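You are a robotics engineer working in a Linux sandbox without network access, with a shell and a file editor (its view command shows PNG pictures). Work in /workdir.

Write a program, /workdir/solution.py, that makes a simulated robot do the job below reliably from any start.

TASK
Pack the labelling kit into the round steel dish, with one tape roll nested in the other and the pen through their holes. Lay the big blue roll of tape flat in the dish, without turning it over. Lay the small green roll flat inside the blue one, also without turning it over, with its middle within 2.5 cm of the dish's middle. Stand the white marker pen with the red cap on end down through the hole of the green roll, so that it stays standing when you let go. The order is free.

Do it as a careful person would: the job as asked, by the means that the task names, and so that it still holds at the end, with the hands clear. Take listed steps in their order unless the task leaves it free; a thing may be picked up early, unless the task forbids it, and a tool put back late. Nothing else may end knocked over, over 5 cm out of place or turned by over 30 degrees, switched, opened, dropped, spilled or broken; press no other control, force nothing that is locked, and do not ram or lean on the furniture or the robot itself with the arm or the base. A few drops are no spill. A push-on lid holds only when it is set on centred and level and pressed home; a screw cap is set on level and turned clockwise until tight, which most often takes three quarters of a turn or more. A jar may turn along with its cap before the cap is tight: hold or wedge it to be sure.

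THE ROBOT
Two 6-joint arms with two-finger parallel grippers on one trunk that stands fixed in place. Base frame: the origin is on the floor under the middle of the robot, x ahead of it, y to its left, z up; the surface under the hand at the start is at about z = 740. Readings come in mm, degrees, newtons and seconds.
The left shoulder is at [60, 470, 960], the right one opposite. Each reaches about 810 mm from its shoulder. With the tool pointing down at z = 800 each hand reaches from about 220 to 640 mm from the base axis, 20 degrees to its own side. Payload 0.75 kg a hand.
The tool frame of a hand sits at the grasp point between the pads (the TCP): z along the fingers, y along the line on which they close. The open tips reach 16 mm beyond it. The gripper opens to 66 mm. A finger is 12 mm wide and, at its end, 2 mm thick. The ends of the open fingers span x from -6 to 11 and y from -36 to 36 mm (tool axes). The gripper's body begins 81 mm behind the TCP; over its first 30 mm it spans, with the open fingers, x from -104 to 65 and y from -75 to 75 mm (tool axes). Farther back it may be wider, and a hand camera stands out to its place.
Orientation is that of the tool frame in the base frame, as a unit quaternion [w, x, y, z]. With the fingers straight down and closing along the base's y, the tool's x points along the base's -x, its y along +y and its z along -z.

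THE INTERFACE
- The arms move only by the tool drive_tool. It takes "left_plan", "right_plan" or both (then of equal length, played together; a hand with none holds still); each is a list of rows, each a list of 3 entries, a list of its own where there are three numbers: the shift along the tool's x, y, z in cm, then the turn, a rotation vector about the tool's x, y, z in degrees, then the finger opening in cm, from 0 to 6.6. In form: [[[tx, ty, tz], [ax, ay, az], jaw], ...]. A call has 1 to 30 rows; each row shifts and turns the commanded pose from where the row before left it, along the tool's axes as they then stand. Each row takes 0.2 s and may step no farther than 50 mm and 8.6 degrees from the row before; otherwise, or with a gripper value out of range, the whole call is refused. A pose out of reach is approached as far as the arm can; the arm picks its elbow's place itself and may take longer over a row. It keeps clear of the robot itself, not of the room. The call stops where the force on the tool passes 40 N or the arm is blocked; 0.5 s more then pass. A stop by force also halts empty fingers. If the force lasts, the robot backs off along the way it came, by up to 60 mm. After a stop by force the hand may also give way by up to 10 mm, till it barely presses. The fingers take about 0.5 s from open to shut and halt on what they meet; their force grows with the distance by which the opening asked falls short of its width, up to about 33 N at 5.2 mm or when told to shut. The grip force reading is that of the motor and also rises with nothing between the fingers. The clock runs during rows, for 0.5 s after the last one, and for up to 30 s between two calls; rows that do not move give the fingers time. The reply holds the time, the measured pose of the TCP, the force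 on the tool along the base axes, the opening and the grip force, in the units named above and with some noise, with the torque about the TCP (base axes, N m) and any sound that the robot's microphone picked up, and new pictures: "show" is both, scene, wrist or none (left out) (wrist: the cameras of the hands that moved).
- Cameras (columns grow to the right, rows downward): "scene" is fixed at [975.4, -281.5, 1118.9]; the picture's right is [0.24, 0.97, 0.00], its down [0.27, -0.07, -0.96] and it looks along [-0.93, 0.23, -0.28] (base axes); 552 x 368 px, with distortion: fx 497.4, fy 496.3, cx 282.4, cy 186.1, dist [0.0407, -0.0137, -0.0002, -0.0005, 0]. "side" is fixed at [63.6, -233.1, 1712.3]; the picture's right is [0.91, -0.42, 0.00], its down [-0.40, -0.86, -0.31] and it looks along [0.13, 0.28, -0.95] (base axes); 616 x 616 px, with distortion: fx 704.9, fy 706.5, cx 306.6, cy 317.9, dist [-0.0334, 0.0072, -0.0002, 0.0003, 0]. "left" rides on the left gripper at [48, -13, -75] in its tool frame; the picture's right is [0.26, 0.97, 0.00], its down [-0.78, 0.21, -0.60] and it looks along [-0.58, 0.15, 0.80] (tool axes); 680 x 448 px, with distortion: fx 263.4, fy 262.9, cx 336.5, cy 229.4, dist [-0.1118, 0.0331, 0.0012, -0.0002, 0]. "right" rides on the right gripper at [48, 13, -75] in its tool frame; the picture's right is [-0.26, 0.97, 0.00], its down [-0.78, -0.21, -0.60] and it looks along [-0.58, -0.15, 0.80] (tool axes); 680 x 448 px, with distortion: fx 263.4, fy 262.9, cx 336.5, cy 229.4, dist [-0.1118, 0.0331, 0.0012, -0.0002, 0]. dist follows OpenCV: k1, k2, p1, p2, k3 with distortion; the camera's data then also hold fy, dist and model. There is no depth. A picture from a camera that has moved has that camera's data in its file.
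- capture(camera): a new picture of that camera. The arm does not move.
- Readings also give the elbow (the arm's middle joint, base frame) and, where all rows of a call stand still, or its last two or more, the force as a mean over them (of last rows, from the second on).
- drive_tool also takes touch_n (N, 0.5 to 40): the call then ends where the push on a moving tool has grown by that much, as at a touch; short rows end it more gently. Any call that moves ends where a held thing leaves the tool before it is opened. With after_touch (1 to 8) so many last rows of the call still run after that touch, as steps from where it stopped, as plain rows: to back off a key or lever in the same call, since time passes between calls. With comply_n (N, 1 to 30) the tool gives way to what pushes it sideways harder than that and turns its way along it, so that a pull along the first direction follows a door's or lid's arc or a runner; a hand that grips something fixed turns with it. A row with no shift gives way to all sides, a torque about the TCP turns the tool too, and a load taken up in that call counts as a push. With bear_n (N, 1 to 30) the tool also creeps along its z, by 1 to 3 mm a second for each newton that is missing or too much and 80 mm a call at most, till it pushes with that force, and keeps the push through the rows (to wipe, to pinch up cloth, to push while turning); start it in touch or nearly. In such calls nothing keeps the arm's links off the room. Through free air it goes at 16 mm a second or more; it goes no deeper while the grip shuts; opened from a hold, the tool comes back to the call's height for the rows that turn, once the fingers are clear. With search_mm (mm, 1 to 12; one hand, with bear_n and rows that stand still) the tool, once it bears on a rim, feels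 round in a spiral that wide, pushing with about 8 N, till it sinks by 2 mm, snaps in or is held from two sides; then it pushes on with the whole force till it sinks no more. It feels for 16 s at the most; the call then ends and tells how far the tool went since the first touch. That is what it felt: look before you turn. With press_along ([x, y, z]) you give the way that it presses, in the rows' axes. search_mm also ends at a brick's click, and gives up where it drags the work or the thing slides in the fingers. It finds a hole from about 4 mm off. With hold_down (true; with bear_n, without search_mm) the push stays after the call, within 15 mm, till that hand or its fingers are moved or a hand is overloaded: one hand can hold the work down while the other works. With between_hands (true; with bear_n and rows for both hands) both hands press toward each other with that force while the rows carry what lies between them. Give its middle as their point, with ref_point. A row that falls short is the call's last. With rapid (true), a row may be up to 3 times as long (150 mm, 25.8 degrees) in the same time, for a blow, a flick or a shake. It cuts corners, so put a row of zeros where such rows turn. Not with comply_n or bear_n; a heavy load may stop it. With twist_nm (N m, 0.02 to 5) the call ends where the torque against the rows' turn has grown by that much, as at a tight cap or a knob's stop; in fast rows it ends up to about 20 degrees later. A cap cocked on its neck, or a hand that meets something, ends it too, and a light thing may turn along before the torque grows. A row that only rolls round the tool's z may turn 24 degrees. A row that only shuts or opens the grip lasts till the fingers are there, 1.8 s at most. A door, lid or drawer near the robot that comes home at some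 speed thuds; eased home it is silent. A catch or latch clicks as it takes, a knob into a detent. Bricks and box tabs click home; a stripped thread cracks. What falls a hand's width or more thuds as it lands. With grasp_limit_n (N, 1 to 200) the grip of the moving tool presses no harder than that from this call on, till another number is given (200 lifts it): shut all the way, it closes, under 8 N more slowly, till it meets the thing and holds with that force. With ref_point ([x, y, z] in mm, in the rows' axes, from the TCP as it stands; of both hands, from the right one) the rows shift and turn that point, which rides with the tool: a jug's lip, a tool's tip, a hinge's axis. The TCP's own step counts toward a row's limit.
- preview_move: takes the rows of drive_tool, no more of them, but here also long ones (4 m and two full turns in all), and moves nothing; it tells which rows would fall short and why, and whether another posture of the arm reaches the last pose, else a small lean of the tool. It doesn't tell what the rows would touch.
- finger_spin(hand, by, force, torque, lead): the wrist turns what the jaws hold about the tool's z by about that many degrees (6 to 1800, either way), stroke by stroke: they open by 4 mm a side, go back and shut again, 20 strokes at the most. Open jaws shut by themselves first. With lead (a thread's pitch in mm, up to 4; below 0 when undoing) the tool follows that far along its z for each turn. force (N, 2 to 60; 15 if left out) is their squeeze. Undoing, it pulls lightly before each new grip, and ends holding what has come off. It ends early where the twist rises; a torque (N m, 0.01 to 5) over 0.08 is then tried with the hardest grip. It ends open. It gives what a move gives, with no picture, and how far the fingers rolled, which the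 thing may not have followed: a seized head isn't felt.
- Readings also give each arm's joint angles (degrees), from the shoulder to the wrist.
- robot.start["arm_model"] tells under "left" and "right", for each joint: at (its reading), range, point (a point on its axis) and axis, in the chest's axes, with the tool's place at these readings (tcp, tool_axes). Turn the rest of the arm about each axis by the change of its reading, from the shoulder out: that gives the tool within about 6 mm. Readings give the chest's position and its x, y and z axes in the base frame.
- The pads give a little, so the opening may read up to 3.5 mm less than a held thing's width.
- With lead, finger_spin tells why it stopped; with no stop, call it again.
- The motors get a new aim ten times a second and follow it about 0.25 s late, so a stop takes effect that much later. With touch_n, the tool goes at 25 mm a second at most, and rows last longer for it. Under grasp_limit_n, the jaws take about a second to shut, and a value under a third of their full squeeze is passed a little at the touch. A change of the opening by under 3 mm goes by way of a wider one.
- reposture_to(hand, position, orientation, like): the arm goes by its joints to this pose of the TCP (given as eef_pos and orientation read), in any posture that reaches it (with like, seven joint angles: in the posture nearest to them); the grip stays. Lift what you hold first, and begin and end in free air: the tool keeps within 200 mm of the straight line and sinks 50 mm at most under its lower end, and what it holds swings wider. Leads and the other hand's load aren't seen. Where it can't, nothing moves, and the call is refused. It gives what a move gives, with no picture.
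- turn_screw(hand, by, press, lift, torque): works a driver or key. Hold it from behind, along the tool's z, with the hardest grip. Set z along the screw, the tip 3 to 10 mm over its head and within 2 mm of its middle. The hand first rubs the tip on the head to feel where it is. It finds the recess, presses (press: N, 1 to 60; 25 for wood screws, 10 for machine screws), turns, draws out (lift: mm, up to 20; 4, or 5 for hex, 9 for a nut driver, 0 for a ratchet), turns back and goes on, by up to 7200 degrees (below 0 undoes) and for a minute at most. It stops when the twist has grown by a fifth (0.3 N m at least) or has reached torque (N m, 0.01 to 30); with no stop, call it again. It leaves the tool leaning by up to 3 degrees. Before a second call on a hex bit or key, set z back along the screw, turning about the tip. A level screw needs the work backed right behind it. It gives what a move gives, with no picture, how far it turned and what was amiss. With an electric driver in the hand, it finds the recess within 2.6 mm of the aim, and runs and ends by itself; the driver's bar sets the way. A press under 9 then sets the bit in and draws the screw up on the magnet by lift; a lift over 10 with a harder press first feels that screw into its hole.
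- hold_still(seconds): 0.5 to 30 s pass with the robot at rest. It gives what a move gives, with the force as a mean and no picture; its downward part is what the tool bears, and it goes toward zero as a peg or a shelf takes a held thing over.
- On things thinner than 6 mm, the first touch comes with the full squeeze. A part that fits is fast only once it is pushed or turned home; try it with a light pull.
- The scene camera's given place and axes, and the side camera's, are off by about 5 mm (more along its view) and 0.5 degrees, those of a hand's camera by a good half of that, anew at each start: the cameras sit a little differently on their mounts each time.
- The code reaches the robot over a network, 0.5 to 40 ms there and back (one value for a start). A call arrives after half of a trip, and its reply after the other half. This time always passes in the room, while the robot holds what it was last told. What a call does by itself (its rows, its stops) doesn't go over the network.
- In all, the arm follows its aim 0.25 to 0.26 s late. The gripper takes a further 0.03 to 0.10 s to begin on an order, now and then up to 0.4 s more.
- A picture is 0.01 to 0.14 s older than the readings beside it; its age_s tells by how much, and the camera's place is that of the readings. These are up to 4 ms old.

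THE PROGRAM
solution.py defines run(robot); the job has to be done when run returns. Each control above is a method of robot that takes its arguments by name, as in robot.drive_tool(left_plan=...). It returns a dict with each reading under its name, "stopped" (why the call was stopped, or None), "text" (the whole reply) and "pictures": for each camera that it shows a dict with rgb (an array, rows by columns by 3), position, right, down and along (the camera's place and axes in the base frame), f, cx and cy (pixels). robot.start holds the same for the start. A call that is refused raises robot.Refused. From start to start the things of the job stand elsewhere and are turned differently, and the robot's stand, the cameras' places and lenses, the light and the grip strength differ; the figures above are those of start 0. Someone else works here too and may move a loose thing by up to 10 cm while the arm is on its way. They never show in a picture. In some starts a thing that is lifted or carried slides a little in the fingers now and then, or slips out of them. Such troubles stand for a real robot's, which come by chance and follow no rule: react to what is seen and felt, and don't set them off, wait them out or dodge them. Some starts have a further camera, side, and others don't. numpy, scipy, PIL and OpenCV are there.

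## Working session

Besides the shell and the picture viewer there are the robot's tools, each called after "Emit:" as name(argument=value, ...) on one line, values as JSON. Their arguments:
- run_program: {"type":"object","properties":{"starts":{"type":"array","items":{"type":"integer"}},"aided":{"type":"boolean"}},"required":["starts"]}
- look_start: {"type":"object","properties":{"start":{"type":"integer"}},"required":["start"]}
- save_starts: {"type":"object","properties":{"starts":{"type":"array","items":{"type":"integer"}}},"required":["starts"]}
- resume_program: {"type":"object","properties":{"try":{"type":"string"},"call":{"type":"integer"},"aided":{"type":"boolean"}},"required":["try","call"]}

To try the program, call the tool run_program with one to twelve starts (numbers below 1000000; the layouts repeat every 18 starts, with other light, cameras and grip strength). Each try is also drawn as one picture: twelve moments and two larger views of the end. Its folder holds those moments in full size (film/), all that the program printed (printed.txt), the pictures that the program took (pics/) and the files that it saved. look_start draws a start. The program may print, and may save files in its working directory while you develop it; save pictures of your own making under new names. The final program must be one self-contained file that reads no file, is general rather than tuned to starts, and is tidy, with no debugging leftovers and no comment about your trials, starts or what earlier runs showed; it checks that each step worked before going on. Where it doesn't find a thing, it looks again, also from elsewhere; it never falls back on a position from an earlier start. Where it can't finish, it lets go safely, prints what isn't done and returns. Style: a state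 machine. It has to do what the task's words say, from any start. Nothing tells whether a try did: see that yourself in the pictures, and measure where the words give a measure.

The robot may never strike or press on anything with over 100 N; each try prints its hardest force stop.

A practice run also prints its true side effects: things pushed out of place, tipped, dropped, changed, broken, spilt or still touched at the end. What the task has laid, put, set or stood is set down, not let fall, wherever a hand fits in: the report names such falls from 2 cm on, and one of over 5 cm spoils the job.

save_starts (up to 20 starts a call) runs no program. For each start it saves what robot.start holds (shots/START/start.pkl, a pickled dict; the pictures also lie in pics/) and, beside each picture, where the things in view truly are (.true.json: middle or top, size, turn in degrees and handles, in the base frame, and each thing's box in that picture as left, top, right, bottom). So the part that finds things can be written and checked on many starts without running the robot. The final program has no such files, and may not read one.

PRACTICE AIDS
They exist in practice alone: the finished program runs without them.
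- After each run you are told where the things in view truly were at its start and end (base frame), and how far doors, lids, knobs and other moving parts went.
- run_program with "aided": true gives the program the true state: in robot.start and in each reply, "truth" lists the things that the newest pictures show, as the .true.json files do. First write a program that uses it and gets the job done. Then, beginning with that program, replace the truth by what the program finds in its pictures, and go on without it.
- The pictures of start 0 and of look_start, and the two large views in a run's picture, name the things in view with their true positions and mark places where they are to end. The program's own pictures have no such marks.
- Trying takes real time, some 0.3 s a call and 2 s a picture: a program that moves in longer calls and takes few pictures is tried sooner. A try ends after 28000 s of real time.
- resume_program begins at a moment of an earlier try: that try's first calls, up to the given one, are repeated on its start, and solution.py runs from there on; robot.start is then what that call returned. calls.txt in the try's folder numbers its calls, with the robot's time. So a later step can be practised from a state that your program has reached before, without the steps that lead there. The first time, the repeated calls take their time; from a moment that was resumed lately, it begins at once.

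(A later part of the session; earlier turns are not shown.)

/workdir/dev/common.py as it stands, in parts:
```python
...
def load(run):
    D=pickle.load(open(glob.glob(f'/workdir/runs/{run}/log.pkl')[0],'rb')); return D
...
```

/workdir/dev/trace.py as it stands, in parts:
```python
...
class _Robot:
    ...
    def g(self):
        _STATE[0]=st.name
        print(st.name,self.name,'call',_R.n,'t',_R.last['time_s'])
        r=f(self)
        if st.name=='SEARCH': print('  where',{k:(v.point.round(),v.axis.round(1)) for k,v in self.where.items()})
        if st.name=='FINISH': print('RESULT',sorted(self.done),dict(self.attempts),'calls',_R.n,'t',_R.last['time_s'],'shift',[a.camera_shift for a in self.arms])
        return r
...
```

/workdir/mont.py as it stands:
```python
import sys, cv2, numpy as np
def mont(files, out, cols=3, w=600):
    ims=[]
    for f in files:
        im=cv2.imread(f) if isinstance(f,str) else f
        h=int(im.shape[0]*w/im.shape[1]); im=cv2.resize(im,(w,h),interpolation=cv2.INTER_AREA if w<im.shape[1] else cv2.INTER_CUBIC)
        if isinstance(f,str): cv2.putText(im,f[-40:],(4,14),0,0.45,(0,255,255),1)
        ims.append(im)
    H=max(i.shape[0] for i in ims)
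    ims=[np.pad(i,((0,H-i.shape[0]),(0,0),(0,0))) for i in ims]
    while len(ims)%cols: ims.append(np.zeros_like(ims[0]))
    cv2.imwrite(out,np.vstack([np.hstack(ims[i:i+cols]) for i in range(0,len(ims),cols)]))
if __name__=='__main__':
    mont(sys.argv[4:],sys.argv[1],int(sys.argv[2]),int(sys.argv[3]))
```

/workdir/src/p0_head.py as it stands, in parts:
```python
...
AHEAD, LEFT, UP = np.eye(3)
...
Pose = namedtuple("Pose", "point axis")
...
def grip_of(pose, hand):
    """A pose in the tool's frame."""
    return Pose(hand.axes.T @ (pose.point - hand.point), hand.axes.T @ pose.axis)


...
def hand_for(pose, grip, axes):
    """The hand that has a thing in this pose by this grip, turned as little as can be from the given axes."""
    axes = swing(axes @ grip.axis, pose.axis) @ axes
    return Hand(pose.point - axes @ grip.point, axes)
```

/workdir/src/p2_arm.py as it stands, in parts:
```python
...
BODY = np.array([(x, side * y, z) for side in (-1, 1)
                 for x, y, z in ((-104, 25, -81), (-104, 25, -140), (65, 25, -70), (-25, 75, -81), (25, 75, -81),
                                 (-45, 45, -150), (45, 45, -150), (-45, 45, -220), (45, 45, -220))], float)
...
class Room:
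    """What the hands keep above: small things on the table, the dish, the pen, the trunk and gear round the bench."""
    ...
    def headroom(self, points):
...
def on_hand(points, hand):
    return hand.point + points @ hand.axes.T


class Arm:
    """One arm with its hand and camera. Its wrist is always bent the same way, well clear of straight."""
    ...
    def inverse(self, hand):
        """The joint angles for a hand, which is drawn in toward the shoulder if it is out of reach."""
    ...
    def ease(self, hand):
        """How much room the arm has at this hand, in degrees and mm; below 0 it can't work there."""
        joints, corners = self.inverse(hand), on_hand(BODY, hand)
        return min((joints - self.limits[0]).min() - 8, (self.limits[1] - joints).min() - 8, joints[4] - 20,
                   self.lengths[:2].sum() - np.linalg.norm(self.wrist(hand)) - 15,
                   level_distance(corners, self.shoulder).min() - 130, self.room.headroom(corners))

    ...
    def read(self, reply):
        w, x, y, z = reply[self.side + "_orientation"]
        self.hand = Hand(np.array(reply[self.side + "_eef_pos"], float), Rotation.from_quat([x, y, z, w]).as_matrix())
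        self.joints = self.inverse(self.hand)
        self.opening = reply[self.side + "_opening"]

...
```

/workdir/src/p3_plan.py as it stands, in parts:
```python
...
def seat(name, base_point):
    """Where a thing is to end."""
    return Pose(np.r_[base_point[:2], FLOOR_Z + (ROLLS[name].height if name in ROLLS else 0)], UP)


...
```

```bash
cd /workdir; grep -n "INSPECT\|inspect\|^CHOOSE\|MEAS" runs/012_start7/trace.txt | head -60; awk '/^INSPECT green/{f=1} f{print; n++} n>25{exit}' runs/012_start7/trace.txt; cat dev/rep.py dev/ov.py dev/pics.py dev/remeas.py dev/common.py
```

```text
1:CHOOSE None call 0 t 0.0
14:CHOOSE blue call 6 t 13.7
21:CHOOSE blue call 8 t 16.3
47:    MEAS {'dish': [-0.4, 0.4, -0.5]} {'blue': (np.float64(2.6), 3), 'dish': (np.float64(0.0), 0)}
56:    MEAS {'dish': [0.5, 0.3, -0.3]} {'blue': (np.float64(1.0), 1), 'dish': (np.float64(0.0), 0)}
65:    MEAS {'dish': [0.3, 0.3, 0.4]} {'blue': (np.float64(0.5), 0), 'dish': (np.float64(0.0), 0)}
74:    MEAS {'dish': [0.4, -0.3, -0.2]} {'blue': (np.float64(0.2), 0), 'dish': (np.float64(0.0), 0)}
81:INSPECT blue call 43 t 81.0
88:    MEAS {'dish': [0.1, -0.5, -0.3]} {'blue': (np.float64(0.2), 0), 'dish': (np.float64(0.0), 0)}
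89:   inspect blue [ 1.9 -2.6 -0.7] 0.2
90:CHOOSE blue call 46 t 85.1
117:    MEAS {'green': [0.8, -0.3, -0.6]} {'blue': (np.float64(0.0), 0), 'green': (np.float64(0.4), 1)}
127:    MEAS {'green': [0.4, -0.4, -1.2]} {'blue': (np.float64(0.0), 0), 'green': (np.float64(0.4), 0)}
137:    MEAS {'dish': [0.6, -0.5, -0.3], 'green': [-0.3, -0.7, -0.9]} {'blue': (np.float64(0.0), 0), 'dish': (np.float64(0.8), 0), 'green': (np.float64(0.3), 1)}
147:    MEAS {'green': [-0.4, -0.4, -0.6]} {'blue': (np.float64(0.0), 0), 'green': (np.float64(0.4), 0)}
154:INSPECT green call 81 t 151.5
162:    MEAS {'dish': [97.9, -39.5, 14.0], 'green': [-0.2, 0.2, 0.1]} {'blue': (np.float64(0.0), 0), 'dish': (np.float64(6.2), 0), 'green': (np.float64(0.5), 0)}
163:   inspect blue [-95.4  35.9  -0.7] 0.0
164:   inspect green [-6.2  2.2 -0.7] 0.5
165:CHOOSE green call 84 t 155.6
217:CHOOSE blue call 116 t 227.3
239:INSPECT blue call 128 t 255.8
248:    MEAS {'dish': [-0.5, -0.3, -0.5], 'green': [-1.2, 0.0, -0.1]} {'blue': (np.float64(0.3), 0), 'dish': (np.float64(0.0), 0), 'green': (np.float64(0.1), 0)}
249:   inspect blue [-0.6 -2.7 13.7] 0.3
250:   inspect green [-0.2 -4.  13.6] 0.1
251:CHOOSE blue call 132 t 266.2
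279:    MEAS {'dish': [-0.8, -0.8, -0.3]} {'blue': (np.float64(2.1), 2), 'dish': (np.float64(0.0), 0)}
288:    MEAS {'dish': [-0.1, -0.4, 0.0]} {'blue': (np.float64(0.4), 0), 'dish': (np.float64(0.0), 0)}
297:    MEAS {'dish': [-0.6, 0.2, -0.3]} {'blue': (np.float64(4.5), 4), 'dish': (np.float64(0.0), 0)}
307:    MEAS {'dish': [-0.1, 0.8, -0.0]} {'blue': (np.float64(1.1), 1), 'dish': (np.float64(0.0), 0)}
316:    MEAS {'dish': [0.0, 0.5, 0.3]} {'blue': (np.float64(0.4), 0), 'dish': (np.float64(0.0), 0)}
325:    MEAS {'dish': [0.2, -0.1, 0.3]} {'blue': (np.float64(0.4), 0), 'dish': (np.float64(0.0), 0)}
334:    MEAS {'dish': [-0.5, 0.3, 0.4]} {'blue': (np.float64(0.2), 0), 'dish': (np.float64(0.0), 0)}
343:    MEAS {'dish': [-0.1, 0.2, 0.1]} {'blue': (np.float64(0.5), 0), 'dish': (np.float64(0.0), 0)}
352:    MEAS {'dish': [-0.8, -0.2, 0.4]} {'blue': (np.float64(0.3), 0), 'dish': (np.float64(0.0), 0)}
361:    MEAS {'dish': [-0.2, 0.3, 0.3]} {'blue': (np.float64(0.3), 0), 'dish': (np.float64(0.0), 0)}
370:    MEAS {'dish': [-0.1, 0.0, 0.2]} {'blue': (np.float64(0.3), 0), 'dish': (np.float64(0.0), 0)}
380:    MEAS {'dish': [-0.6, -0.2, -0.3]} {'blue': (np.float64(0.7), 0), 'dish': (np.float64(0.0), 0)}
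389:    MEAS {'dish': [0.2, 0.2, -0.1]} {'blue': (np.float64(0.7), 1), 'dish': (np.float64(0.0), 0)}
398:    MEAS {'dish': [-0.5, 0.2, -0.1]} {'blue': (np.float64(0.9), 1), 'dish': (np.float64(0.0), 0)}
409:CHOOSE blue call 225 t 426.4
426:CHOOSE blue call 234 t 446.7
454:    MEAS {'dish': [-0.9, -0.8, 0.1]} {'blue': (np.float64(1.4), 1), 'dish': (np.float64(0.0), 0)}
463:    MEAS {'dish': [-0.1, -0.9, -0.0]} {'blue': (np.float64(1.0), 1), 'dish': (np.float64(0.0), 0)}
472:    MEAS {'dish': [-1.0, 0.1, -0.3]} {'blue': (np.float64(1.0), 1), 'dish': (np.float64(0.0), 0)}
481:    MEAS {'dish': [-0.7, -0.0, 0.2]} {'blue': (np.float64(0.5), 0), 'dish': (np.float64(0.0), 0)}
490:    MEAS {'dish': [-0.4, 0.3, 0.3]} {'blue': (np.float64(0.4), 0), 'dish': (np.float64(0.0), 0)}
500:    MEAS {'dish': [-0.4, -0.9, -0.4]} {'blue': (np.float64(0.2), 0), 'dish': (np.float64(0.0), 0)}
509:    MEAS {'dish': [-0.8, -0.6, -0.5]} {'blue': (np.float64(1.1), 1), 'dish': (np.float64(0.0), 0)}
518:    MEAS {'dish': [0.1, -0.3, 0.2]} {'blue': (np.float64(0.5), 0), 'dish': (np.float64(0.0), 0)}
527:    MEAS {'dish': [-0.8, -0.3, 0.2]} {'blue': (np.float64(0.6), 0), 'dish': (np.float64(0.0), 0)}
536:    MEAS {'dish': [-0.9, -0.8, -0.1]} {'blue': (np.float64(0.7), 0), 'dish': (np.float64(0.0), 0)}
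545:    MEAS {'dish': [-0.9, -0.8, 0.1]} {'blue': (np.float64(0.6), 0), 'dish': (np.float64(0.0), 0)}
554:    MEAS {'dish': [-0.9, -0.2, -0.0]} {'blue': (np.float64(0.7), 0), 'dish': (np.float64(0.0), 0)}
563:    MEAS {'dish': [-0.8, -0.3, 0.0]} {'blue': (np.float64(0.7), 0), 'dish': (np.float64(0.0), 0)}
572:    MEAS {'dish': [-0.6, -0.4, -0.3]} {'blue': (np.float64(0.9), 1), 'dish': (np.float64(0.0), 0)}
582:CHOOSE blue call 325 t 600.7
INSPECT green call 81 t 151.5
  pic call 82 ['left'] {'blue': [276.0, -24.0, 766.0], 'dish': [272.0, -22.0, 761.0], 'green': [270.0, -22.0, 763.0], 'pen': [399.0, 85.0, 749.0]}
  mv 83 l [124. -16. 928.] err [ 0.3  0.6 -0.6] [ 0.2 -0.1 -0.2] q [ 98.  32.  79. -42.  80. 110.] o 65.9 F [2. 2. 0.] 
  pic call 84 ['left'] {'blue': [276.0, -24.0, 766.0], 'dish': [272.0, -22.0, 761.0], 'green': [270.0, -22.0, 763.0], 'pen': [399.0, 85.0, 749.0]}
    fit blue 1 [299.3 -15.8 784.4] [-3.1 -2.4 57.2] s2.7
    fit blue 1 [296.9 -13.  788.1] [-2.3 -3.  57.2] s2.1
    fit dish 2 [392.6 -51.2 805.9] [ 1.6  1.7 57.3] s1.0
    fit green 2 [292.1 -11.9 780.1] [-3.1 -2.6 57.2] s2.4
    MEAS {'dish': [97.9, -39.5, 14.0], 'green': [-0.2, 0.2, 0.1]} {'blue': (np.float64(0.0), 0), 'dish': (np.float64(6.2), 0), 'green': (np.float64(0.5), 0)}
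   inspect blue [-95.4  35.9  -0.7] 0.0
   inspect green [-6.2  2.2 -0.7] 0.5
CHOOSE green call 84 t 155.6
SEARCH blue call 84 t 155.6
  where {'dish': (array([393., -50., 795.]), array([0.1, 0.1, 1. ])), 'pen': (array([412., 162., 748.]), array([-0., -1.,  0.])), 'blue': (array([298., -14., 778.]), array([-0., -0.,  1.])), 'green': (array([292., -12., 772.]), array([-0.,  0.,  1.]))}
APPROACH blue call 84 t 155.6
  mv 85 l [124. -15. 970.] err [-0.8  0.5 -6.2] [ 1.   0.3 -0.2] q [ 98.  30.  75. -41.  85. 105.] o 65.9 F [ 1.  2. -4.] 
  mv 86 l [ 300.  350. 1000.] err [ 0.3 -1.3  4.9] [-1.9 -1.1 -0.3] q [ 26. -17. 119.   1.  77.  25.] o 65.9 F [ 3. -1.  2.] 
  mv 87 r [271. -53. 893.] err [ 0.3 -0.1  0.4] [-0.3 -0.4  0.2] q [ 63.  27.  85.  -1.  69. 102.] o 65.9 F [ -6. -13.  -2.] 
  pic call 88 ['right'] {'blue': [276.0, -24.0, 766.0], 'dish': [272.0, -22.0, 761.0], 'green': [270.0, -22.0, 763.0], 'pen': [399.0, 85.0, 749.0]}
    fit blue 1 [278.9 -25.1 775.9] [-0.8 -0.2 57.3] s3.3
GRASP blue call 88 t 167.9
  mv 89 r [251. -64. 820.] err [2.2 1.2 1.2] [-0.1 -0.3 -0.2] q [ 65.  30.  94.  -1.  55. 105.] o 39.7 F [-2. -3. -1.] 
  pic call 90 ['right'] {'blue': [276.0, -24.0, 766.0], 'dish': [272.0, -22.0, 761.0], 'green': [270.0, -22.0, 763.0], 'pen': [399.0, 85.0, 749.0]}
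    fit blue 1 [278.2 -25.8 776.9] [-0.6 -0.4 57.3] s2.5
  mv 91 r [251. -64. 776.] err [3.9 4.2 9.8] [ 1.2 -0.9 -0.1] q [ 65.  34.  96.  -1.  48. 104.] o 39.4 F [2. 4. 8.] 
  pic call 92 ['right'] {'blue': [276.0, -24.0, 766.0], 'dish': [272.0, -22.0, 761.0], 'green': [272.0, -18.0, 763.0], 'pen': [399.0, 85.0, 749.0]}
import sys,re,glob,numpy as np
for d in sorted(sum([glob.glob('/workdir/runs/'+a+'*') for a in sys.argv[1:]],[])):
    try: L=open(d+'/trace.txt').read().split('\n')
    except: continue
    st=nm=None; S={}; low={}; F={}; ins={}; E={}
    for l in L:
        w=l.split()
        if not w: continue
        if l[0].isupper() and w[0].isupper(): st,nm=w[0][:3].lower(),w[1]
        elif w[0]=='fit': S.setdefault((w[1][0]+('W' if st in('low','ins') else 'G')),[]).append(0 if w[-1]=='NONE' else float(w[-1][1:]))
        elif w[0]=='lower': low.setdefault(nm[0],[]).append(w)
        elif w[0]=='mv':
            f=np.linalg.norm(np.fromstring(re.search(r'F \[(.*)\]',l).group(1),sep=' '))
            if f>F.get('m',(0,))[0]: F['m']=(round(f),st,nm[0],w[1])
        elif w[0]=='MEAS':
            for k,v in re.findall(r"'(\w+)': \[([^\]]*)\]",l): E[k[0]]=max(E.get(k[0],0),np.linalg.norm(np.fromstring(v,sep=',')))
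    print(d.split('/')[-1],'sup',' '.join('%s%.1f'%(k,min(v)) for k,v in sorted(S.items())),'|',' '.join('%s%d(h%s o%s t%s)'%(k,len(v),v[-1][3],v[-1][5],v[-1][7]) for k,v in low.items()),'F',F.get('m'),'E',' '.join('%s%.0f'%kv for kv in E.items()))
"""ov.py name size run:index ... : overlay of the two-view fit for the index-th measure that includes name"""
from remeas import *
name,size=sys.argv[1],int(sys.argv[2]); ims=[]
for a in sys.argv[3:]:
    run,k=a.split(':'); D=load(run); m=[m for m in D['meas'] if name in m[2]][int(k)]
    views=meas_views(D,m); where={k:Pose(*v) for k,v in m[2].items()}
    rings=[seek("blue",[view],where["blue"],130) for view in views]
    blue=Pose(np.mean([r.pose.point for r in rings],axis=0),unit(sum(r.pose.axis for r in rings)))
    views=[v.moved(swing(r.pose.axis,blue.axis),r.pose.point,blue.point-r.pose.point) for v,r in zip(views,rings)]
    e=Pose(where[name].point+(blue.point-where['blue'].point)*UP,where[name].axis)
    f=seek(name,views,e,130); pose=f.pose if f else e
    pose,sh=fit_outline(outline_of(name),views,pose,reaches=(2,))
    for v,s in zip(views,sh):
        print(a,round(support(name,s),1),' '.join('%s:%.1f'%kv for kv in s.items()))
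        found=[(find_edge(v,ed,2)[0],(0,255,0)) for ed in outline_of(name)(pose,v.place).values() if len(ed.points)]
        ims.append(overlay(v,outline_items(name,pose,v,(255,0,255))+found,size,470/size,middle(name,pose)))
mont(ims,'../v/a.png',4,400)
"""pics.py cols width run:call[,call] ..."""
from common import *
ims=[]
for a in sys.argv[3:]:
    run,cs=a.split(':'); D=load(run)
    for c in map(int,cs.split(',')):
        im=np.ascontiguousarray(view_at(D,c).rgb[...,::-1]).astype(np.uint8); cv2.putText(im,f'{run}:{c}',(5,15),0,0.5,(0,255,255),1); ims.append(im)
mont(ims,'../v/a.png',int(sys.argv[1]),int(sys.argv[2]))
"""re-run measure() on the logged watch views of runs"""
from common import *
H={'dish':20.5,'blue':12.5,'green':9.5,'pen':-67.5}
_b=best_fit; LAST={}
def best_fit(name,views,guesses,*a,**k):
    f=_b(name,views,guesses,*a,**k); LAST.setdefault(name,[]).append(round(f.support,1) if f else 0); return f
def meas_views(D,m):
    vs=[]
    for c,(p,a) in zip(m[0],m[1]):
        v=view_at(D,c); v.place=p; v.axes=a; vs.append(v)
    return vs
if __name__=='__main__':
  for run in sys.argv[1:]:
    D=load(run)
    for m in D['meas']:
        LAST.clear(); t=time.time()
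        seen=measure(meas_views(D,m),{k:Pose(*v) for k,v in m[2].items()},m[3]); T=truth_at(D,m[0][-1])
        c={k:v.point-H[k]*v.axis for k,v in seen.items()}
        print(run,m[0],m[5][:3],' '.join('%s %s'%(k,((c[k]-c['blue'])-(np.array(T[k]['centre'])-T['blue']['centre'])).round(1)) for k in c if k in T and k!='blue'),' '.join('%s %.1f/%s'%(k[0],angle(seen[k].axis,UP),T[k].get('tilt')) for k in c if k in T),{k[0]:[float(x) for x in v] for k,v in LAST.items()},'%.1f'%(time.time()-t))
import sys,time,pickle,glob,json
sys.path.insert(0,'/workdir')
from mont import mont
exec(''.join(open(f).read() for f in sorted(glob.glob('/workdir/src/p[0-9]*.py'))))
np.set_printoptions(suppress=True,linewidth=220,precision=1)
NAMES={'masking tape':'blue','insulating tape':'green','steel parts dish':'dish','marker pen':'pen'}
def load(run):
    D=pickle.load(open(glob.glob(f'/workdir/runs/{run}/log.pkl')[0],'rb')); return D
def view_at(D,call):
    rep=D['log'][call-1][2]; (c,p),=rep['pictures'].items(); return View(p)
def truth_at(D,call):
    return {NAMES[t['name']]:t for t in D['log'][call-1][2].get('truth',[]) if t['name'] in NAMES}
def overlay(view,items,size=240,scale=3.5,centre=None):
    """items: list of (points, colour)"""
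    c=view.project(centre if centre is not None else np.vstack([p for p,_ in items]).mean(0)); o=(c-size/2).round()
    M=np.array([[scale,0,-o[0]*scale+(scale-1)/2],[0,scale,-o[1]*scale+(scale-1)/2]])
    im=cv2.warpAffine(np.ascontiguousarray(view.rgb[...,::-1]).astype(np.uint8),M,(int(size*scale),)*2,flags=cv2.INTER_CUBIC)
    for P,col in items:
        if len(P):
            for u in view.project(P)@M[:,:2].T+M[:,2]: cv2.circle(im,tuple((u*8).round().astype(int)),10,col,-1,cv2.LINE_AA,3)
    return im
def outline_items(name,pose,view,col=(0,0,255)):
    return [(e.points,col) for e in outline_of(name)(pose,view.place).values()]
```

```bash
cd /workdir/dev; python3 ov.py dish 360 012_start7:5 012_start7:6 012_start7:9; python3 remeas.py 012_start7 | head -12
```

```text
012_start7:5 0.3 rim:0.1 floor:0.1 foot:0.0
012_start7:5 0.3 rim:0.1 floor:0.1 foot:0.0
012_start7:6 0.2 rim:0.1 floor:0.0 foot:0.0
012_start7:6 0.2 rim:0.1 floor:0.1 foot:0.0
012_start7:9 1.2 rim:0.5 floor:0.5 foot:0.2
012_start7:9 1.0 rim:0.4 floor:0.4 foot:0.2
012_start7 [20, 22] LOW dish [-0.4  0.4 -0.5] b 2.6/3 d 0.0/0 {} 0.7
012_start7 [25, 27] LOW dish [ 0.5  0.3 -0.3] b 1.0/1 d 0.0/0 {} 0.5
012_start7 [30, 32] LOW dish [0.3 0.3 0.4] b 0.5/0 d 0.0/0 {} 0.5
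012_start7 [35, 37] LOW dish [ 0.4 -0.3 -0.2] b 0.2/0 d 0.0/0 {} 0.7
012_start7 [44, 46] INS dish [ 0.1 -0.5 -0.3] b 0.2/0 d 0.0/0 {} 0.6
012_start7 [58, 60] LOW green [ 0.8 -0.3 -0.6] b 0.0/0 g 0.4/1 {} 1.0
012_start7 [63, 65] LOW green [ 0.4 -0.4 -1.2] b 0.0/0 g 0.4/0 {} 0.8
012_start7 [68, 70] LOW dish [ 0.6 -0.5 -0.3] green [-0.3 -0.7 -0.9] b 0.0/0 d 0.8/0 g 0.3/1 {} 0.8
012_start7 [73, 75] LOW green [-0.4 -0.4 -0.6] b 0.0/0 g 0.4/0 {} 0.8
012_start7 [82, 84] INS dish [ 97.9 -39.5  14. ] green [-0.2  0.2  0.1] b 0.0/0 d 6.2/0 g 0.5/0 {} 0.9
012_start7 [98, 100] LOW   {} 0.8
012_start7 [102, 104] LOW   {} 0.6
```

View /workdir/v/a.png

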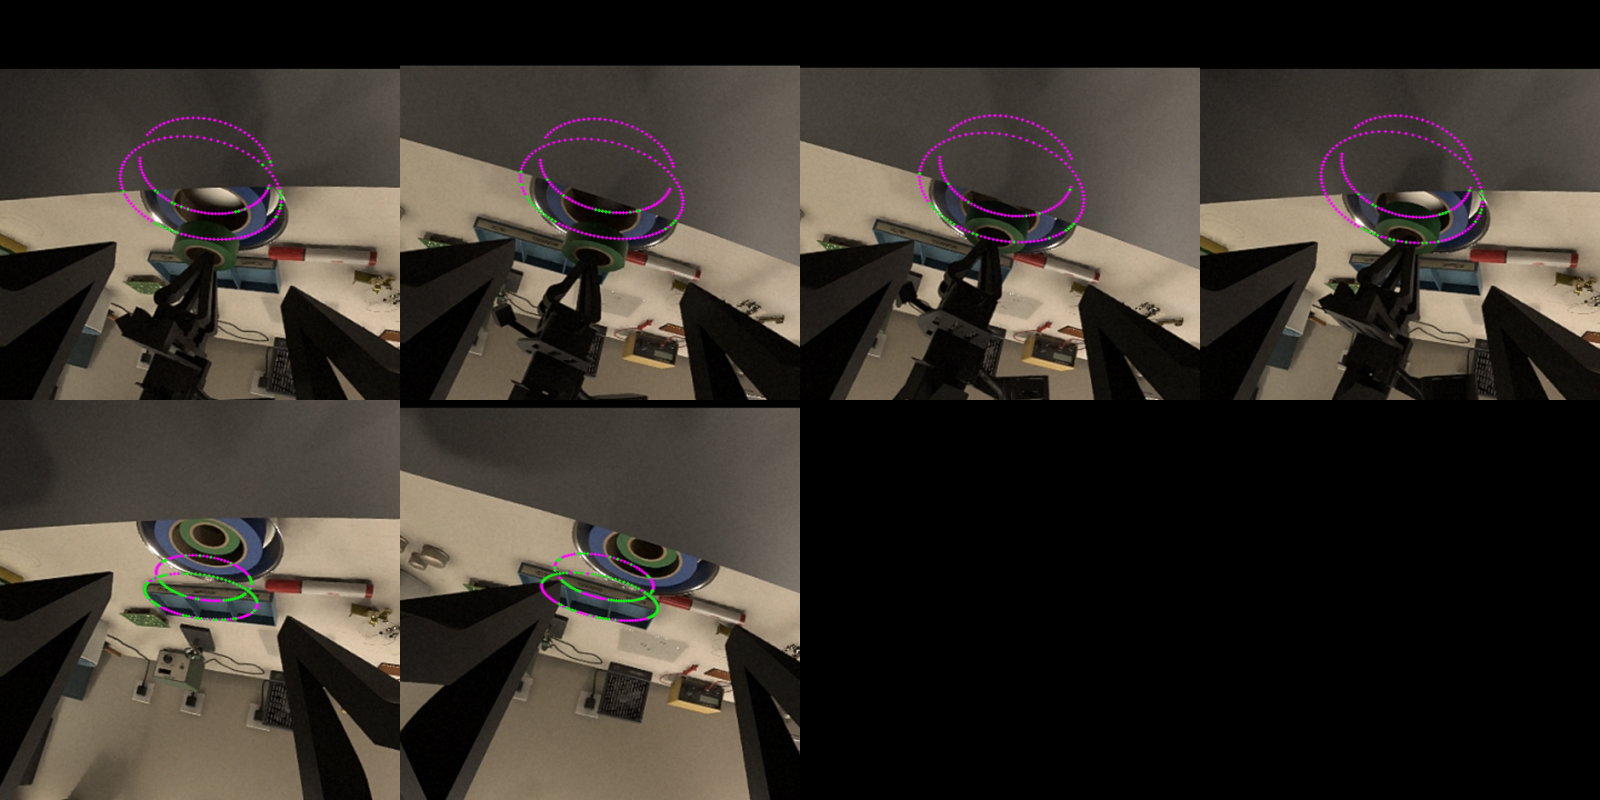

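```bash
cd /workdir; for s in 9 11; do echo == $s; awk '/^CARRY pen/{f=1} f&&!/pic call/{print} /^PUT_DOWN/{if(f)exit}' runs/012_start$s/trace.txt | cut -c1-200; done; echo; grep -n "^[A-Z]" runs/012_start8/trace.txt | head -14
```

```text
== 9
CARRY pen call 92 t 175.7
  mv 94 l [341. -72. 889.] err [-1.4 -0.3 -2.9] [ 0.3  0.5 -0.2] q [  68.   35.  102. -147.   32.  157.] o 15.7 F [-0.  2. -2.] 
LOWER pen call 94 t 183.9
  mv 95 r [ 365. -192.  903.] err [1.7 2.  3. ] [ 0.5 -0.6  0.3] q [  24.   13.  115.   54.   54. -111.] o 65.5 F [ 1.  1. -1.] 
  mv 97 r [ 420. -166.  903.] err [ 0.2  0.5 -1. ] [-0.3  0.3  0.2] q [  24.   34.   80.   40.   82. -117.] o 65.5 F [-7. -3. -1.] 
    fit blue 1 [355.8 -74.9 788.5] [ 2.  -2.1 57.2] s3.3
    fit blue 1 [350.9 -70.  790.4] [ 1.9 -1.9 57.2] s3.3
    fit dish 2 [346.8 -71.9 792.1] [ 2.1 -1.8 57.2] s2.1
    fit pen 2 NONE
    fit green 2 [346.6 -71.1 783.8] [ 2.1 -2.1 57.2] s3.3
    MEAS {'dish': [0.3, 0.5, -0.6], 'green': [0.4, 0.2, 0.1]} {'blue': (np.float64(0.0), 0), 'dish': (np.float64(0.3), 0), 'green': (np.float64(0.2), 0)}
  mv 99 r [ 403. -178.  903.] err [ 0.8  1.2 -4. ] [-0.1  0.6 -0. ] q [  23.   27.   93.   44.   72. -115.] o 65.5 F [ 9.  5. -2.] 
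  mv 101 r [ 446. -135.  903.] err [ 1.6 -0.4  0.8] [-0.3  0.2 -0.1] q [  28.   52.   46.   36.  104. -120.] o 65.5 F [-17. -10.  -2.] 
    fit blue 1 [353.6 -71.3 790.2] [ 1.9 -1.9 57.2] s3.3
    fit blue 1 [346.1 -70.6 790.2] [ 1.9 -1.8 57.2] s3.3
    fit dish 2 [343.3 -70.5 792.8] [ 2.1 -1.6 57.2] s2.0
    fit pen 2 [340.2 -69.3 821.4] [ 7.2 -2.  56.8] s1.9
    fit green 2 [343.3 -69.9 784.7] [ 2.  -2.  57.2] s3.3
    MEAS {'dish': [0.3, 0.4, -0.6], 'pen': [-0.4, 2.5, -1.5], 'green': [0.6, -0.1, 0.2]} {'blue': (np.float64(0.0), 0), 'dish': (np.float64(0.3), 0), 'pen': (np.float64(5.3), 84), 'green': (np.float64
   lower -1 h 55.5 off 4.7 tilt 5.3 [-4.4  1.8  0. ]
  mv 104 l [337. -74. 869.] err [-1.  -1.1  1.5] [-0.  -0.1 -0.2] q [  69.   39.  102. -149.   40.  156.] o 15.7 F [ 1. -2. -1.] 
  mv 106 r [ 403. -178.  903.] err [ 0.5  0.  -3.1] [-0.1 -0.1 -0.2] q [  23.   27.   94.   44.   72. -116.] o 65.5 F [15.  6. -0.] 
    fit blue 1 [346.2 -70.6 790.2] [ 1.9 -1.8 57.2] s3.1
    fit blue 1 [353.5 -71.2 790.3] [ 1.9 -1.9 57.2] s3.1
    fit dish 2 [343.2 -70.4 792.8] [ 2.1 -1.6 57.2] s2.0
    fit pen 2 [341.6 -69.6 802.7] [ 4.7 -4.3 56.9] s2.6
    fit green 2 [343.2 -69.7 784.6] [ 1.9 -2.1 57.2] s2.9
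    MEAS {'dish': [0.2, 0.5, -0.7], 'pen': [1.7, 0.7, -2.0], 'green': [0.5, 0.0, 0.1]} {'blue': (np.float64(0.0), 0), 'dish': (np.float64(0.4), 0), 'pen': (np.float64(3.8), 88), 'green': (np.float64(0
   lower 0 h 36.8 off 2.3 tilt 3.8 [-2.2  0.7  0. ]
  mv 109 l [334. -72. 870.] err [-0.5 -1.   1.4] [-0.3 -0.2 -0.3] q [  70.   41.  103. -152.   46.  159.] o 15.7 F [ 0.  1. -2.] 
  mv 111 r [ 446. -135.  903.] err [0.4 0.7 1.7] [-0.2 -0.2 -0.1] q [  28.   52.   47.   36.  103. -120.] o 65.5 F [12.  7.  2.] 
    fit blue 1 [353.5 -71.  790.2] [ 1.9 -1.9 57.2] s3.1
    fit blue 1 [345.9 -70.4 790.3] [ 1.9 -1.8 57.2] s3.1
    fit dish 2 [343.  -70.3 792.8] [ 2.1 -1.8 57.2] s1.9
    fit pen 2 [343.6 -70.9 803.2] [ 2.  -1.7 57.2] s2.5
    fit green 2 [343.1 -69.6 784.7] [ 2.1 -2.  57.2] s2.8
    MEAS {'dish': [0.1, 0.4, -0.7], 'pen': [1.5, 0.5, -2.3], 'green': [0.5, -0.0, 0.1]} {'blue': (np.float64(0.0), 0), 'dish': (np.float64(0.3), 0), 'pen': (np.float64(0.2), 92), 'green': (np.float64(
   lower 0 h 37.3 off 0.7 tilt 0.2 [-0.1 -0.7  0. ]
PUT_DOWN pen call 113 t 222.9
== 11
CARRY pen call 112 t 209.3
  mv 114 r [315.  17. 893.] err [3.1 0.2 3.8] [ 0.4 -0.8 -0.4] q [ 49.  29. 100.  83.  41.  65.] o 15.7 F [ 6.  7. -0.] 
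LOWER pen call 114 t 218.1
  mv 115 l [371. 127. 904.] err [ 0.  -0.9  0.4] [-0.2 -0.3  0. ] q [  31.   25.   95.   47.   67. -111.] o 65.6 F [ 0. -1.  0.] 
  mv 117 l [313. 142. 904.] err [-0.7 -2.5 -0.3] [-0.4  0.3 -0.2] q [  38.    7.  125.   62.   37. -100.] o 65.6 F [ 4. -2. -2.] 
    fit blue 1 [316.6  22.8 785.1] [ 1.6  0.8 57.3] s3.3
    fit blue 1 [315.8  19.2 783.2] [ 1.5  0.9 57.3] s3.3
    fit dish 2 [314.4  22.6 786.7] [ 1.8  1.  57.3] s2.1
    fit pen 2 NONE
    fit green 2 [323.4  23.4 778. ] [ 1.6  1.  57.3] s2.6
    MEAS {'dish': [0.0, -0.5, -0.5], 'green': [0.3, -0.6, -0.0]} {'blue': (np.float64(0.0), 0), 'dish': (np.float64(0.4), 0), 'green': (np.float64(0.2), 0)}
  mv 119 l [415. 111. 916.] err [ 0.3  0.8 -0.9] [0.5 0.  0.4] q [  31.   41.   64.   39.   90. -114.] o 65.6 F [ 0.  0. -0.] 
  mv 121 l [353. 135. 904.] err [ 0.7 -0.2 -2.3] [ 0.2  0.2 -0.1] q [  32.   19.  106.   51.   57. -108.] o 65.6 F [ 9. -4. -2.] 
    fit blue 1 [317.6  28.6 786.1] [ 1.6  0.5 57.3] s3.3
    fit blue 1 [316.3  22.6 784.6] [ 1.5  0.9 57.3] s3.3
    fit dish 2 [315.1  27.  787.7] [ 1.9  0.8 57.3] s2.0
    fit pen 2 [321.9  38.1 827.4] [ 1.9 -6.3 56.9] s2.6
    fit green 2 [324.1  27.8 779. ] [ 1.6  0.8 57.3] s2.5
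    MEAS {'dish': [-0.0, -0.6, -0.7], 'pen': [-0.9, -0.3, -0.1], 'green': [0.3, -0.7, -0.1]} {'blue': (np.float64(0.0), 0), 'dish': (np.float64(0.3), 0), 'pen': (np.float64(7.0), 96), 'green': (np.flo
   lower -1 h 67.4 off 10.3 tilt 7.0 [-3.5  9.7  0. ]
PUT_DOWN pen call 123 t 240.2

1:CHOOSE None call 0 t 0.0
2:SEARCH blue call 0 t 0.0
4:APPROACH blue call 0 t 0.0
9:GRASP blue call 3 t 8.6
17:CHOOSE blue call 8 t 16.5
18:SEARCH blue call 8 t 16.5
20:APPROACH blue call 8 t 16.5
24:GRASP blue call 10 t 22.6
33:CARRY blue call 17 t 33.6
35:LOWER blue call 18 t 40.3
72:RELEASE blue call 38 t 73.9
77:INSPECT blue call 44 t 88.8
86:CHOOSE blue call 47 t 92.8
87:SEARCH green call 47 t 92.8
```

```bash
cd /workdir/dev; python3 ov.py pen 300 012_start9:0 012_start11:0 012_start9:1 012_start11:1; sed -n 9,17p ../runs/012_start8/trace.txt | cut -c1-220
```

```text
012_start9:0 0.2 tail:0.0 plug end:0.0 collar:0.2 tip:0.0 plug -1:0.0 plug 1:0.6 barrel -1:0.1 barrel 1:0.3 cap -1:0.0 cap 1:0.0
012_start9:0 0.4 tail:0.0 plug end:0.0 collar:0.3 tip:0.2 plug -1:0.0 plug 1:0.0 barrel -1:0.1 barrel 1:0.4 cap -1:0.0 cap 1:0.0
012_start11:0 0.0 tail:0.0 plug end:0.0 collar:0.0 tip:0.0 plug -1:0.8 plug 1:0.8 barrel -1:0.4 barrel 1:0.1 cap -1:0.0 cap 1:0.0
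012_start11:0 0.1 tail:0.0 plug end:0.0 collar:0.1 tip:0.0 plug -1:0.0 plug 1:0.0 barrel -1:0.4 barrel 1:0.1 cap -1:0.0 cap 1:0.0
012_start9:1 2.1 tail:0.8 plug end:0.8 collar:0.9 tip:0.6 plug -1:0.6 plug 1:0.6 barrel -1:0.5 barrel 1:0.7 cap -1:0.6 cap 1:0.0
012_start9:1 1.8 tail:0.9 plug end:0.8 collar:1.0 tip:0.4 plug -1:0.6 plug 1:0.6 barrel -1:1.0 barrel 1:0.9 cap -1:0.3 cap 1:0.0
012_start11:1 2.6 tail:1.0 plug end:0.8 collar:0.9 tip:0.3 plug -1:0.8 plug 1:0.8 barrel -1:0.8 barrel 1:1.0 cap -1:0.4 cap 1:0.9
012_start11:1 2.6 tail:1.0 plug end:0.8 collar:1.0 tip:0.0 plug -1:0.8 plug 1:0.6 barrel -1:0.8 barrel 1:0.9 cap -1:0.0 cap 1:0.9
GRASP blue call 3 t 8.6
  mv 4 l [345. 263. 811.] err [ 1.  -1.4  2.5] [-0.4 -0.3  0.1] q [ 30.  20. 115.  15.  51.  29.] o 40.0 F [ 1.  1. -2.] 
  pic call 5 ['left'] {'blue': [344.0, 224.0, 752.0], 'dish': [291.0, -11.0, 761.0], 'green': [432.0, -329.0, 749.0], 'pen': [429.0, 27.0, 749.0]}
    fit blue 1 [345.5 218.  770.5] [ 0.8  4.6 57.1] s2.6
  mv 6 l [341. 265. 766.] err [-1.2 -0.8 -0.3] [-0.3 -0.  -0.2] q [ 30.  26. 117.  16.  44.  27.] o 40.0 F [ 4. -1. -2.] 
  pic call 7 ['left'] {'blue': [344.0, 224.0, 752.0], 'dish': [291.0, -11.0, 761.0], 'green': [432.0, -329.0, 749.0], 'pen': [429.0, 27.0, 749.0]}
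    fit blue 1 [347.3 222.8 769.8] [ 0.6  4.1 57.1] s1.9
  mv 8 l [361. 277. 878.] err [-0.7  1.6  1.8] [-0.3 -0.1 -0.1] q [ 26.  13. 110.  12.  64.  30.] o 40.0 F [-7.  2. -4.] 
CHOOSE blue call 8 t 16.5
```

View /workdir/v/a.png

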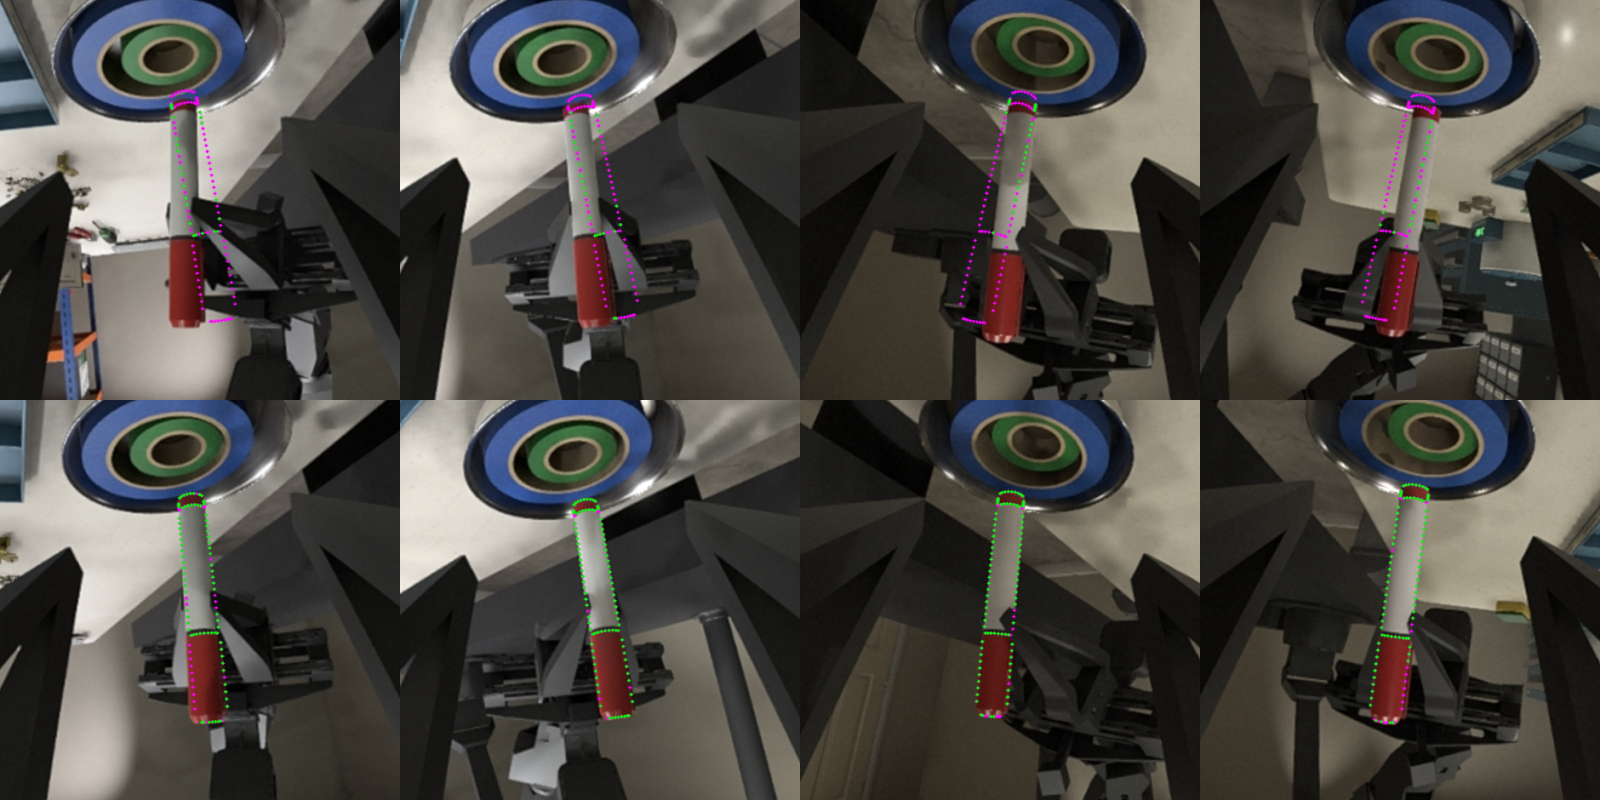

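```bash
cd /workdir; cat > dev/chk1.py <<'E'
from common import *
for run,call,side in (('012_start9',113,'left'),('012_start11',123,'right')):
    D=load(run)
    class R: start=D['start']
    m=[m for m in D['meas'] if m[0][-1]<=call][-1]; where={k:Pose(*v) for k,v in m[4].items()}
    a=Arm(R,side,Room(where)); a.read(D['log'][call-1][2])
    e=a.ease(a.hand); del where['pen']; print(run,'ease with pen',round(e,1),'without',round(a.ease(a.hand),1))
E
cd dev; python3 chk1.py; cd ..; python3 dev/rep.py 011 012; grep -h "fit dish 2" runs/01[012]*/trace.txt | awk '{print $NF}' | sort | uniq -c | tr '\n' ' '
```

```text
012_start9 ease with pen 7.9 without 7.9
012_start11 ease with pen 6.6 without 21.1
011_start0 sup bG1.8 bW1.7 dW1.2 gG1.6 gW1.6 pG2.0 pW1.6 | b4(h0.9 o2.6 t0.8) g6(h-1.0 o2.2 t1.0) p4(h-0.1 o2.6 t0.9) F (28, 'app', 'p', '88') E d3 g2 p2
011_start1 sup bG1.7 bW2.3 dW1.8 gG0.0 gW2.1 pG0.0 pW1.2 | b4(h0.1 o0.3 t0.4) g4(h-0.2 o1.4 t0.6) p4(h1.9 o2.2 t0.8) F (22, 'gra', 'p', '96') E d1 g2 p3
011_start3 sup bG0.0 bW2.3 dW1.8 gG2.1 gW1.9 pG0.0 | b4(h-0.1 o1.3 t0.4) g4(h0.2 o2.3 t0.4) F (20, 'app', 'p', '112') E d1 g2
011_start4 sup bG1.0 bW2.3 dW1.7 gG1.9 gW1.9 pG1.6 pW1.2 | b4(h0.1 o2.2 t0.5) g4(h0.3 o1.5 t0.2) p4(h0.1 o2.0 t1.3) F (14, 'rel', 'g', '72') E d1 g2 p2
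011_start5 sup bG2.5 bW2.3 dW1.7 gG1.3 gW1.8 pG1.7 pW1.2 | b5(h1.9 o1.6 t0.5) g7(h0.2 o0.3 t0.8) p5(h-0.1 o3.9 t1.0) F (31, 'low', 'b', '25') E d2 g2 p3
011_start6 sup bG0.0 bW2.2 dW1.6 gG1.9 gW1.8 pG1.3 pW1.6 | b4(h0.8 o1.4 t0.7) g4(h0.2 o1.4 t0.5) p4(h0.8 o1.8 t0.6) F (22, 'low', 'p', '104') E d4 g1 p3
012_start10 sup bG1.0 bW0.0 dW0.0 gG2.1 gW1.6 pG1.6 pW1.5 | b4(h1.1 o1.5 t0.4) g5(h0.3 o2.8 t0.8) p5(h-1.3 o4.1 t1.5) F (24, 'low', 'g', '52') E d2 g2 p4
012_start11 sup bG1.9 bW2.2 dW1.6 gG0.0 gW2.1 pG1.2 pW0.0 | b4(h0.7 o0.9 t0.1) g7(h0.5 o1.8 t0.4) p7(h-1.7 o2.7 t0.8) F (22, 'gra', 'p', '112') E d2 g2 p3
012_start3 sup bG2.1 bW2.3 dW1.8 gG1.9 gW2.2 pG1.5 pW1.8 | b4(h0.0 o0.7 t0.3) g4(h0.1 o1.4 t0.0) p4(h-2.0 o2.8 t1.5) F (17, 'rel', 'g', '74') E d1 g1 p3
012_start7 sup bG0.0 bW1.1 dW0.0 gG2.1 gW0.0 | b32(h14.4 o3.6 t0.9) g4(h-0.3 o2.3 t0.4) F (32, 'car', 'b', '126') E d106 g1
012_start8 sup bG1.9 bW2.3 dW1.4 gG1.8 gW2.2 pG1.9 pW0.0 | b4(h0.4 o0.9 t0.6) g4(h-0.2 o0.7 t0.6) p6(h-1.5 o2.0 t1.3) F (23, 'gra', 'p', '97') E d2 g1 p3
012_start9 sup bG1.9 bW2.1 dW1.7 gG1.9 gW2.2 pG1.3 pW0.0 | b4(h0.3 o1.3 t0.7) g5(h0.4 o1.2 t0.2) p7(h-2.1 o2.8 t1.5) F (21, 'fin', 'N', '166') E d2 g2 p3
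     10 NONE       3 s1.0       1 s1.1       1 s1.2       7 s1.3       3 s1.4       9 s1.5       4 s1.6      18 s1.7      40 s1.8      33 s1.9      46 s2.0      55 s2.1      14 s2.2       1 s2.3 
```

```bash
cd /workdir; cat > dev/chk1.py <<'E'
from common import *
for run,call,side,lev in (('012_start9',113,'left',9),('012_start11',123,'right',36)):
    D=load(run)
    class R: start=D['start']
    m=[m for m in D['meas'] if m[0][-1]<=call][-1]; where={k:Pose(*v) for k,v in m[4].items()}
    a=Arm(R,side,Room(where)); a.read(D['log'][call-1][2])
    grip=grip_of(where['pen'],a.hand); g=seat('pen',where['green'].point)
    t=hand_for(Pose(g.point+lev*UP,UP),grip,a.hand.axes)
    e=a.ease(t); del where['pen']; print(run,'ease with pen',round(e,1),'without',round(a.ease(t),1),a.inverse(t).round(),a.limits, a.room.headroom(on_hand(BODY,t)))
E
cd dev; python3 chk1.py; cd ..; grep -n "NONE" runs/012_start10/trace.txt runs/012_start8/trace.txt
```

```text
012_start9 ease with pen -17.1 without -17.1 [  70.   45.  102. -153.   48.  161.] [[-175. -104.    2. -175. -105. -175.]
 [ 175.   70.  178.  175.  126.  175.]] -17.07076422299224
012_start11 ease with pen -20.6 without 18.5 [49. 32. 98. 72. 38. 75.] [[-175. -104.    2. -175. -105. -175.]
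 [ 175.   70.  178.  175.  126.  175.]] 63.211030722797204
runs/012_start10/trace.txt:95:    fit blue 1 NONE
runs/012_start10/trace.txt:102:    fit dish 2 NONE
runs/012_start10/trace.txt:112:    fit dish 2 NONE
runs/012_start10/trace.txt:122:    fit dish 2 NONE
runs/012_start10/trace.txt:142:    fit dish 2 NONE
runs/012_start8/trace.txt:189:    fit pen 2 NONE
runs/012_start8/trace.txt:199:    fit pen 2 NONE
```

```bash
cd /workdir; cat >> dev/chk1.py <<'E'
    if run=='012_start9':
        P=on_hand(BODY,t)
        for b,p in zip(BODY,P): print(b,p.round(),round(a.room.headroom(p[None])))
        print(t.axes.round(2)*10, grip)
E
cd dev; python3 chk1.py; cd ..; sed -n 88,104p runs/012_start10/trace.txt | cut -c1-180; cd dev;  python3 pics.py 2 680 012_start10:$(grep -B8 -m1 "fit blue 1 NONE" ../runs/012_start10/trace.txt | grep "pic call" | awk '{print $3}' | tr '\n' ',' | sed 's/,$//') 012_start8:$(sed -n 180,189p ../runs/012_start8/trace.txt | grep "pic call" | awk '{print $3}' | tr '\n' ',' | sed 's/,$//')
```

```text
012_start9 ease with pen -17.1 without -17.1 [  70.   45.  102. -153.   48.  161.] [[-175. -104.    2. -175. -105. -175.]
 [ 175.   70.  178.  175.  126.  175.]] -17.07076422299224
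[-104.  -25.  -81.] [269. -48. 958.] 167
[-104.  -25. -140.] [232.  -3. 969.] 194
[ 65. -25. -70.] [267. -23. 790.] -1
[-25. -75. -81.] [226. -64. 876.] 85
[ 25. -75. -81.] [223. -55. 827.] 52
[ -45.  -45. -150.] [207.   3. 911.] 136
[  45.  -45. -150.] [201.  20. 823.] 48
[ -45.  -45. -220.] [162.  55. 924.] 71
[  45.  -45. -220.] [157.  72. 836.] -17
[-104.   25.  -81.] [308. -16. 962.] 171
[-104.   25. -140.] [270.  28. 973.] 198
[ 65.  25. -70.] [305.   8. 794.] 3
[-25.  75. -81.] [342.  31. 888.] 97
[ 25.  75. -81.] [339.  41. 839.] 48
[ -45.   45. -150.] [276.  60. 918.] 143
[  45.   45. -150.] [271.  77. 830.] 55
[ -45.   45. -220.] [231. 112. 931.] 156
[  45.   45. -220.] [226. 130. 843.] 68
[[-0.6  7.7  6.4]
 [ 1.9  6.3 -7.5]
 [-9.8  0.8 -1.9]] Pose(point=array([78.2,  2.4, 18.6]), axis=array([-1. ,  0.1, -0.2]))
012_start11 ease with pen -20.6 without 18.5 [49. 32. 98. 72. 38. 75.] [[-175. -104.    2. -175. -105. -175.]
 [ 175.   70.  178.  175.  126.  175.]] 63.211030722797204
  mv 49 r [273. -59. 832.] err [ 0.1  0.1 -1.6] [-0.5 -0.3 -0.1] q [ 59.  30.  93.  11.  55. -77.] o 13.4 F [ 4.  7. -0.] 
LOWER green call 49 t 90.3
  mv 50 l [ 98.  15. 951.] err [ 2.7 -1.6  1.4] [ 0.2 -1.   0. ] q [101.  14. 103. -49.  59.  96.] o 65.5 F [ 0.  2. -2.] 
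  pic call 51 ['left'] {'blue': [266.0, -71.0, 766.0], 'dish': [265.0, -67.0, 761.0], 'green': [253.0, -73.0, 818.0], 'pen': [391.0, 126.0, 749.0]}
  mv 52 l [106. -76. 928.] err [1.1 0.8 0.2] [ 0.2 -0.5  0.2] q [ 99.  46.  54. -42.  89. 103.] o 65.5 F [ 4. 23. -3.] 
  pic call 53 ['left'] {'blue': [266.0, -71.0, 766.0], 'dish': [265.0, -67.0, 761.0], 'green': [253.0, -73.0, 818.0], 'pen': [391.0, 126.0, 749.0]}
    fit blue 1 [284.6 -69.4 788.5] [-4.7 -2.9 57. ] s1.2
    fit blue 1 NONE
  mv 54 l [139.  63. 951.] err [ 0.  -2.5  1.7] [-0.3 -0.1  0.2] q [ 91.  -1. 124. -52.  35.  79.] o 65.5 F [-0. -9. -0.] 
  pic call 55 ['left'] {'blue': [266.0, -71.0, 766.0], 'dish': [265.0, -67.0, 761.0], 'green': [253.0, -73.0, 818.0], 'pen': [391.0, 126.0, 749.0]}
  mv 56 l [ 85. -14. 951.] err [ 0.6  1.  -0.4] [ 0.2 -0.2  0.2] q [103.  23.  89. -45.  69. 100.] o 65.5 F [ 4. 15. -3.] 
  pic call 57 ['left'] {'blue': [266.0, -71.0, 766.0], 'dish': [265.0, -67.0, 761.0], 'green': [253.0, -73.0, 819.0], 'pen': [391.0, 126.0, 749.0]}
    fit blue 1 [283.9 -67.9 781.6] [-5.2 -2.5 57. ] s1.6
    fit blue 1 [285.  -69.  790.2] [-4.1 -3.3 57.1] s1.1
    fit dish 2 NONE
    fit green 2 [267.4 -72.4 833.4] [-3.8 -5.  57. ] s2.2
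    MEAS {'green': [-0.2, 0.9, -1.1]} {'blue': (np.float64(0.0), 0), 'green': (np.float64(2.2), 2)}
```

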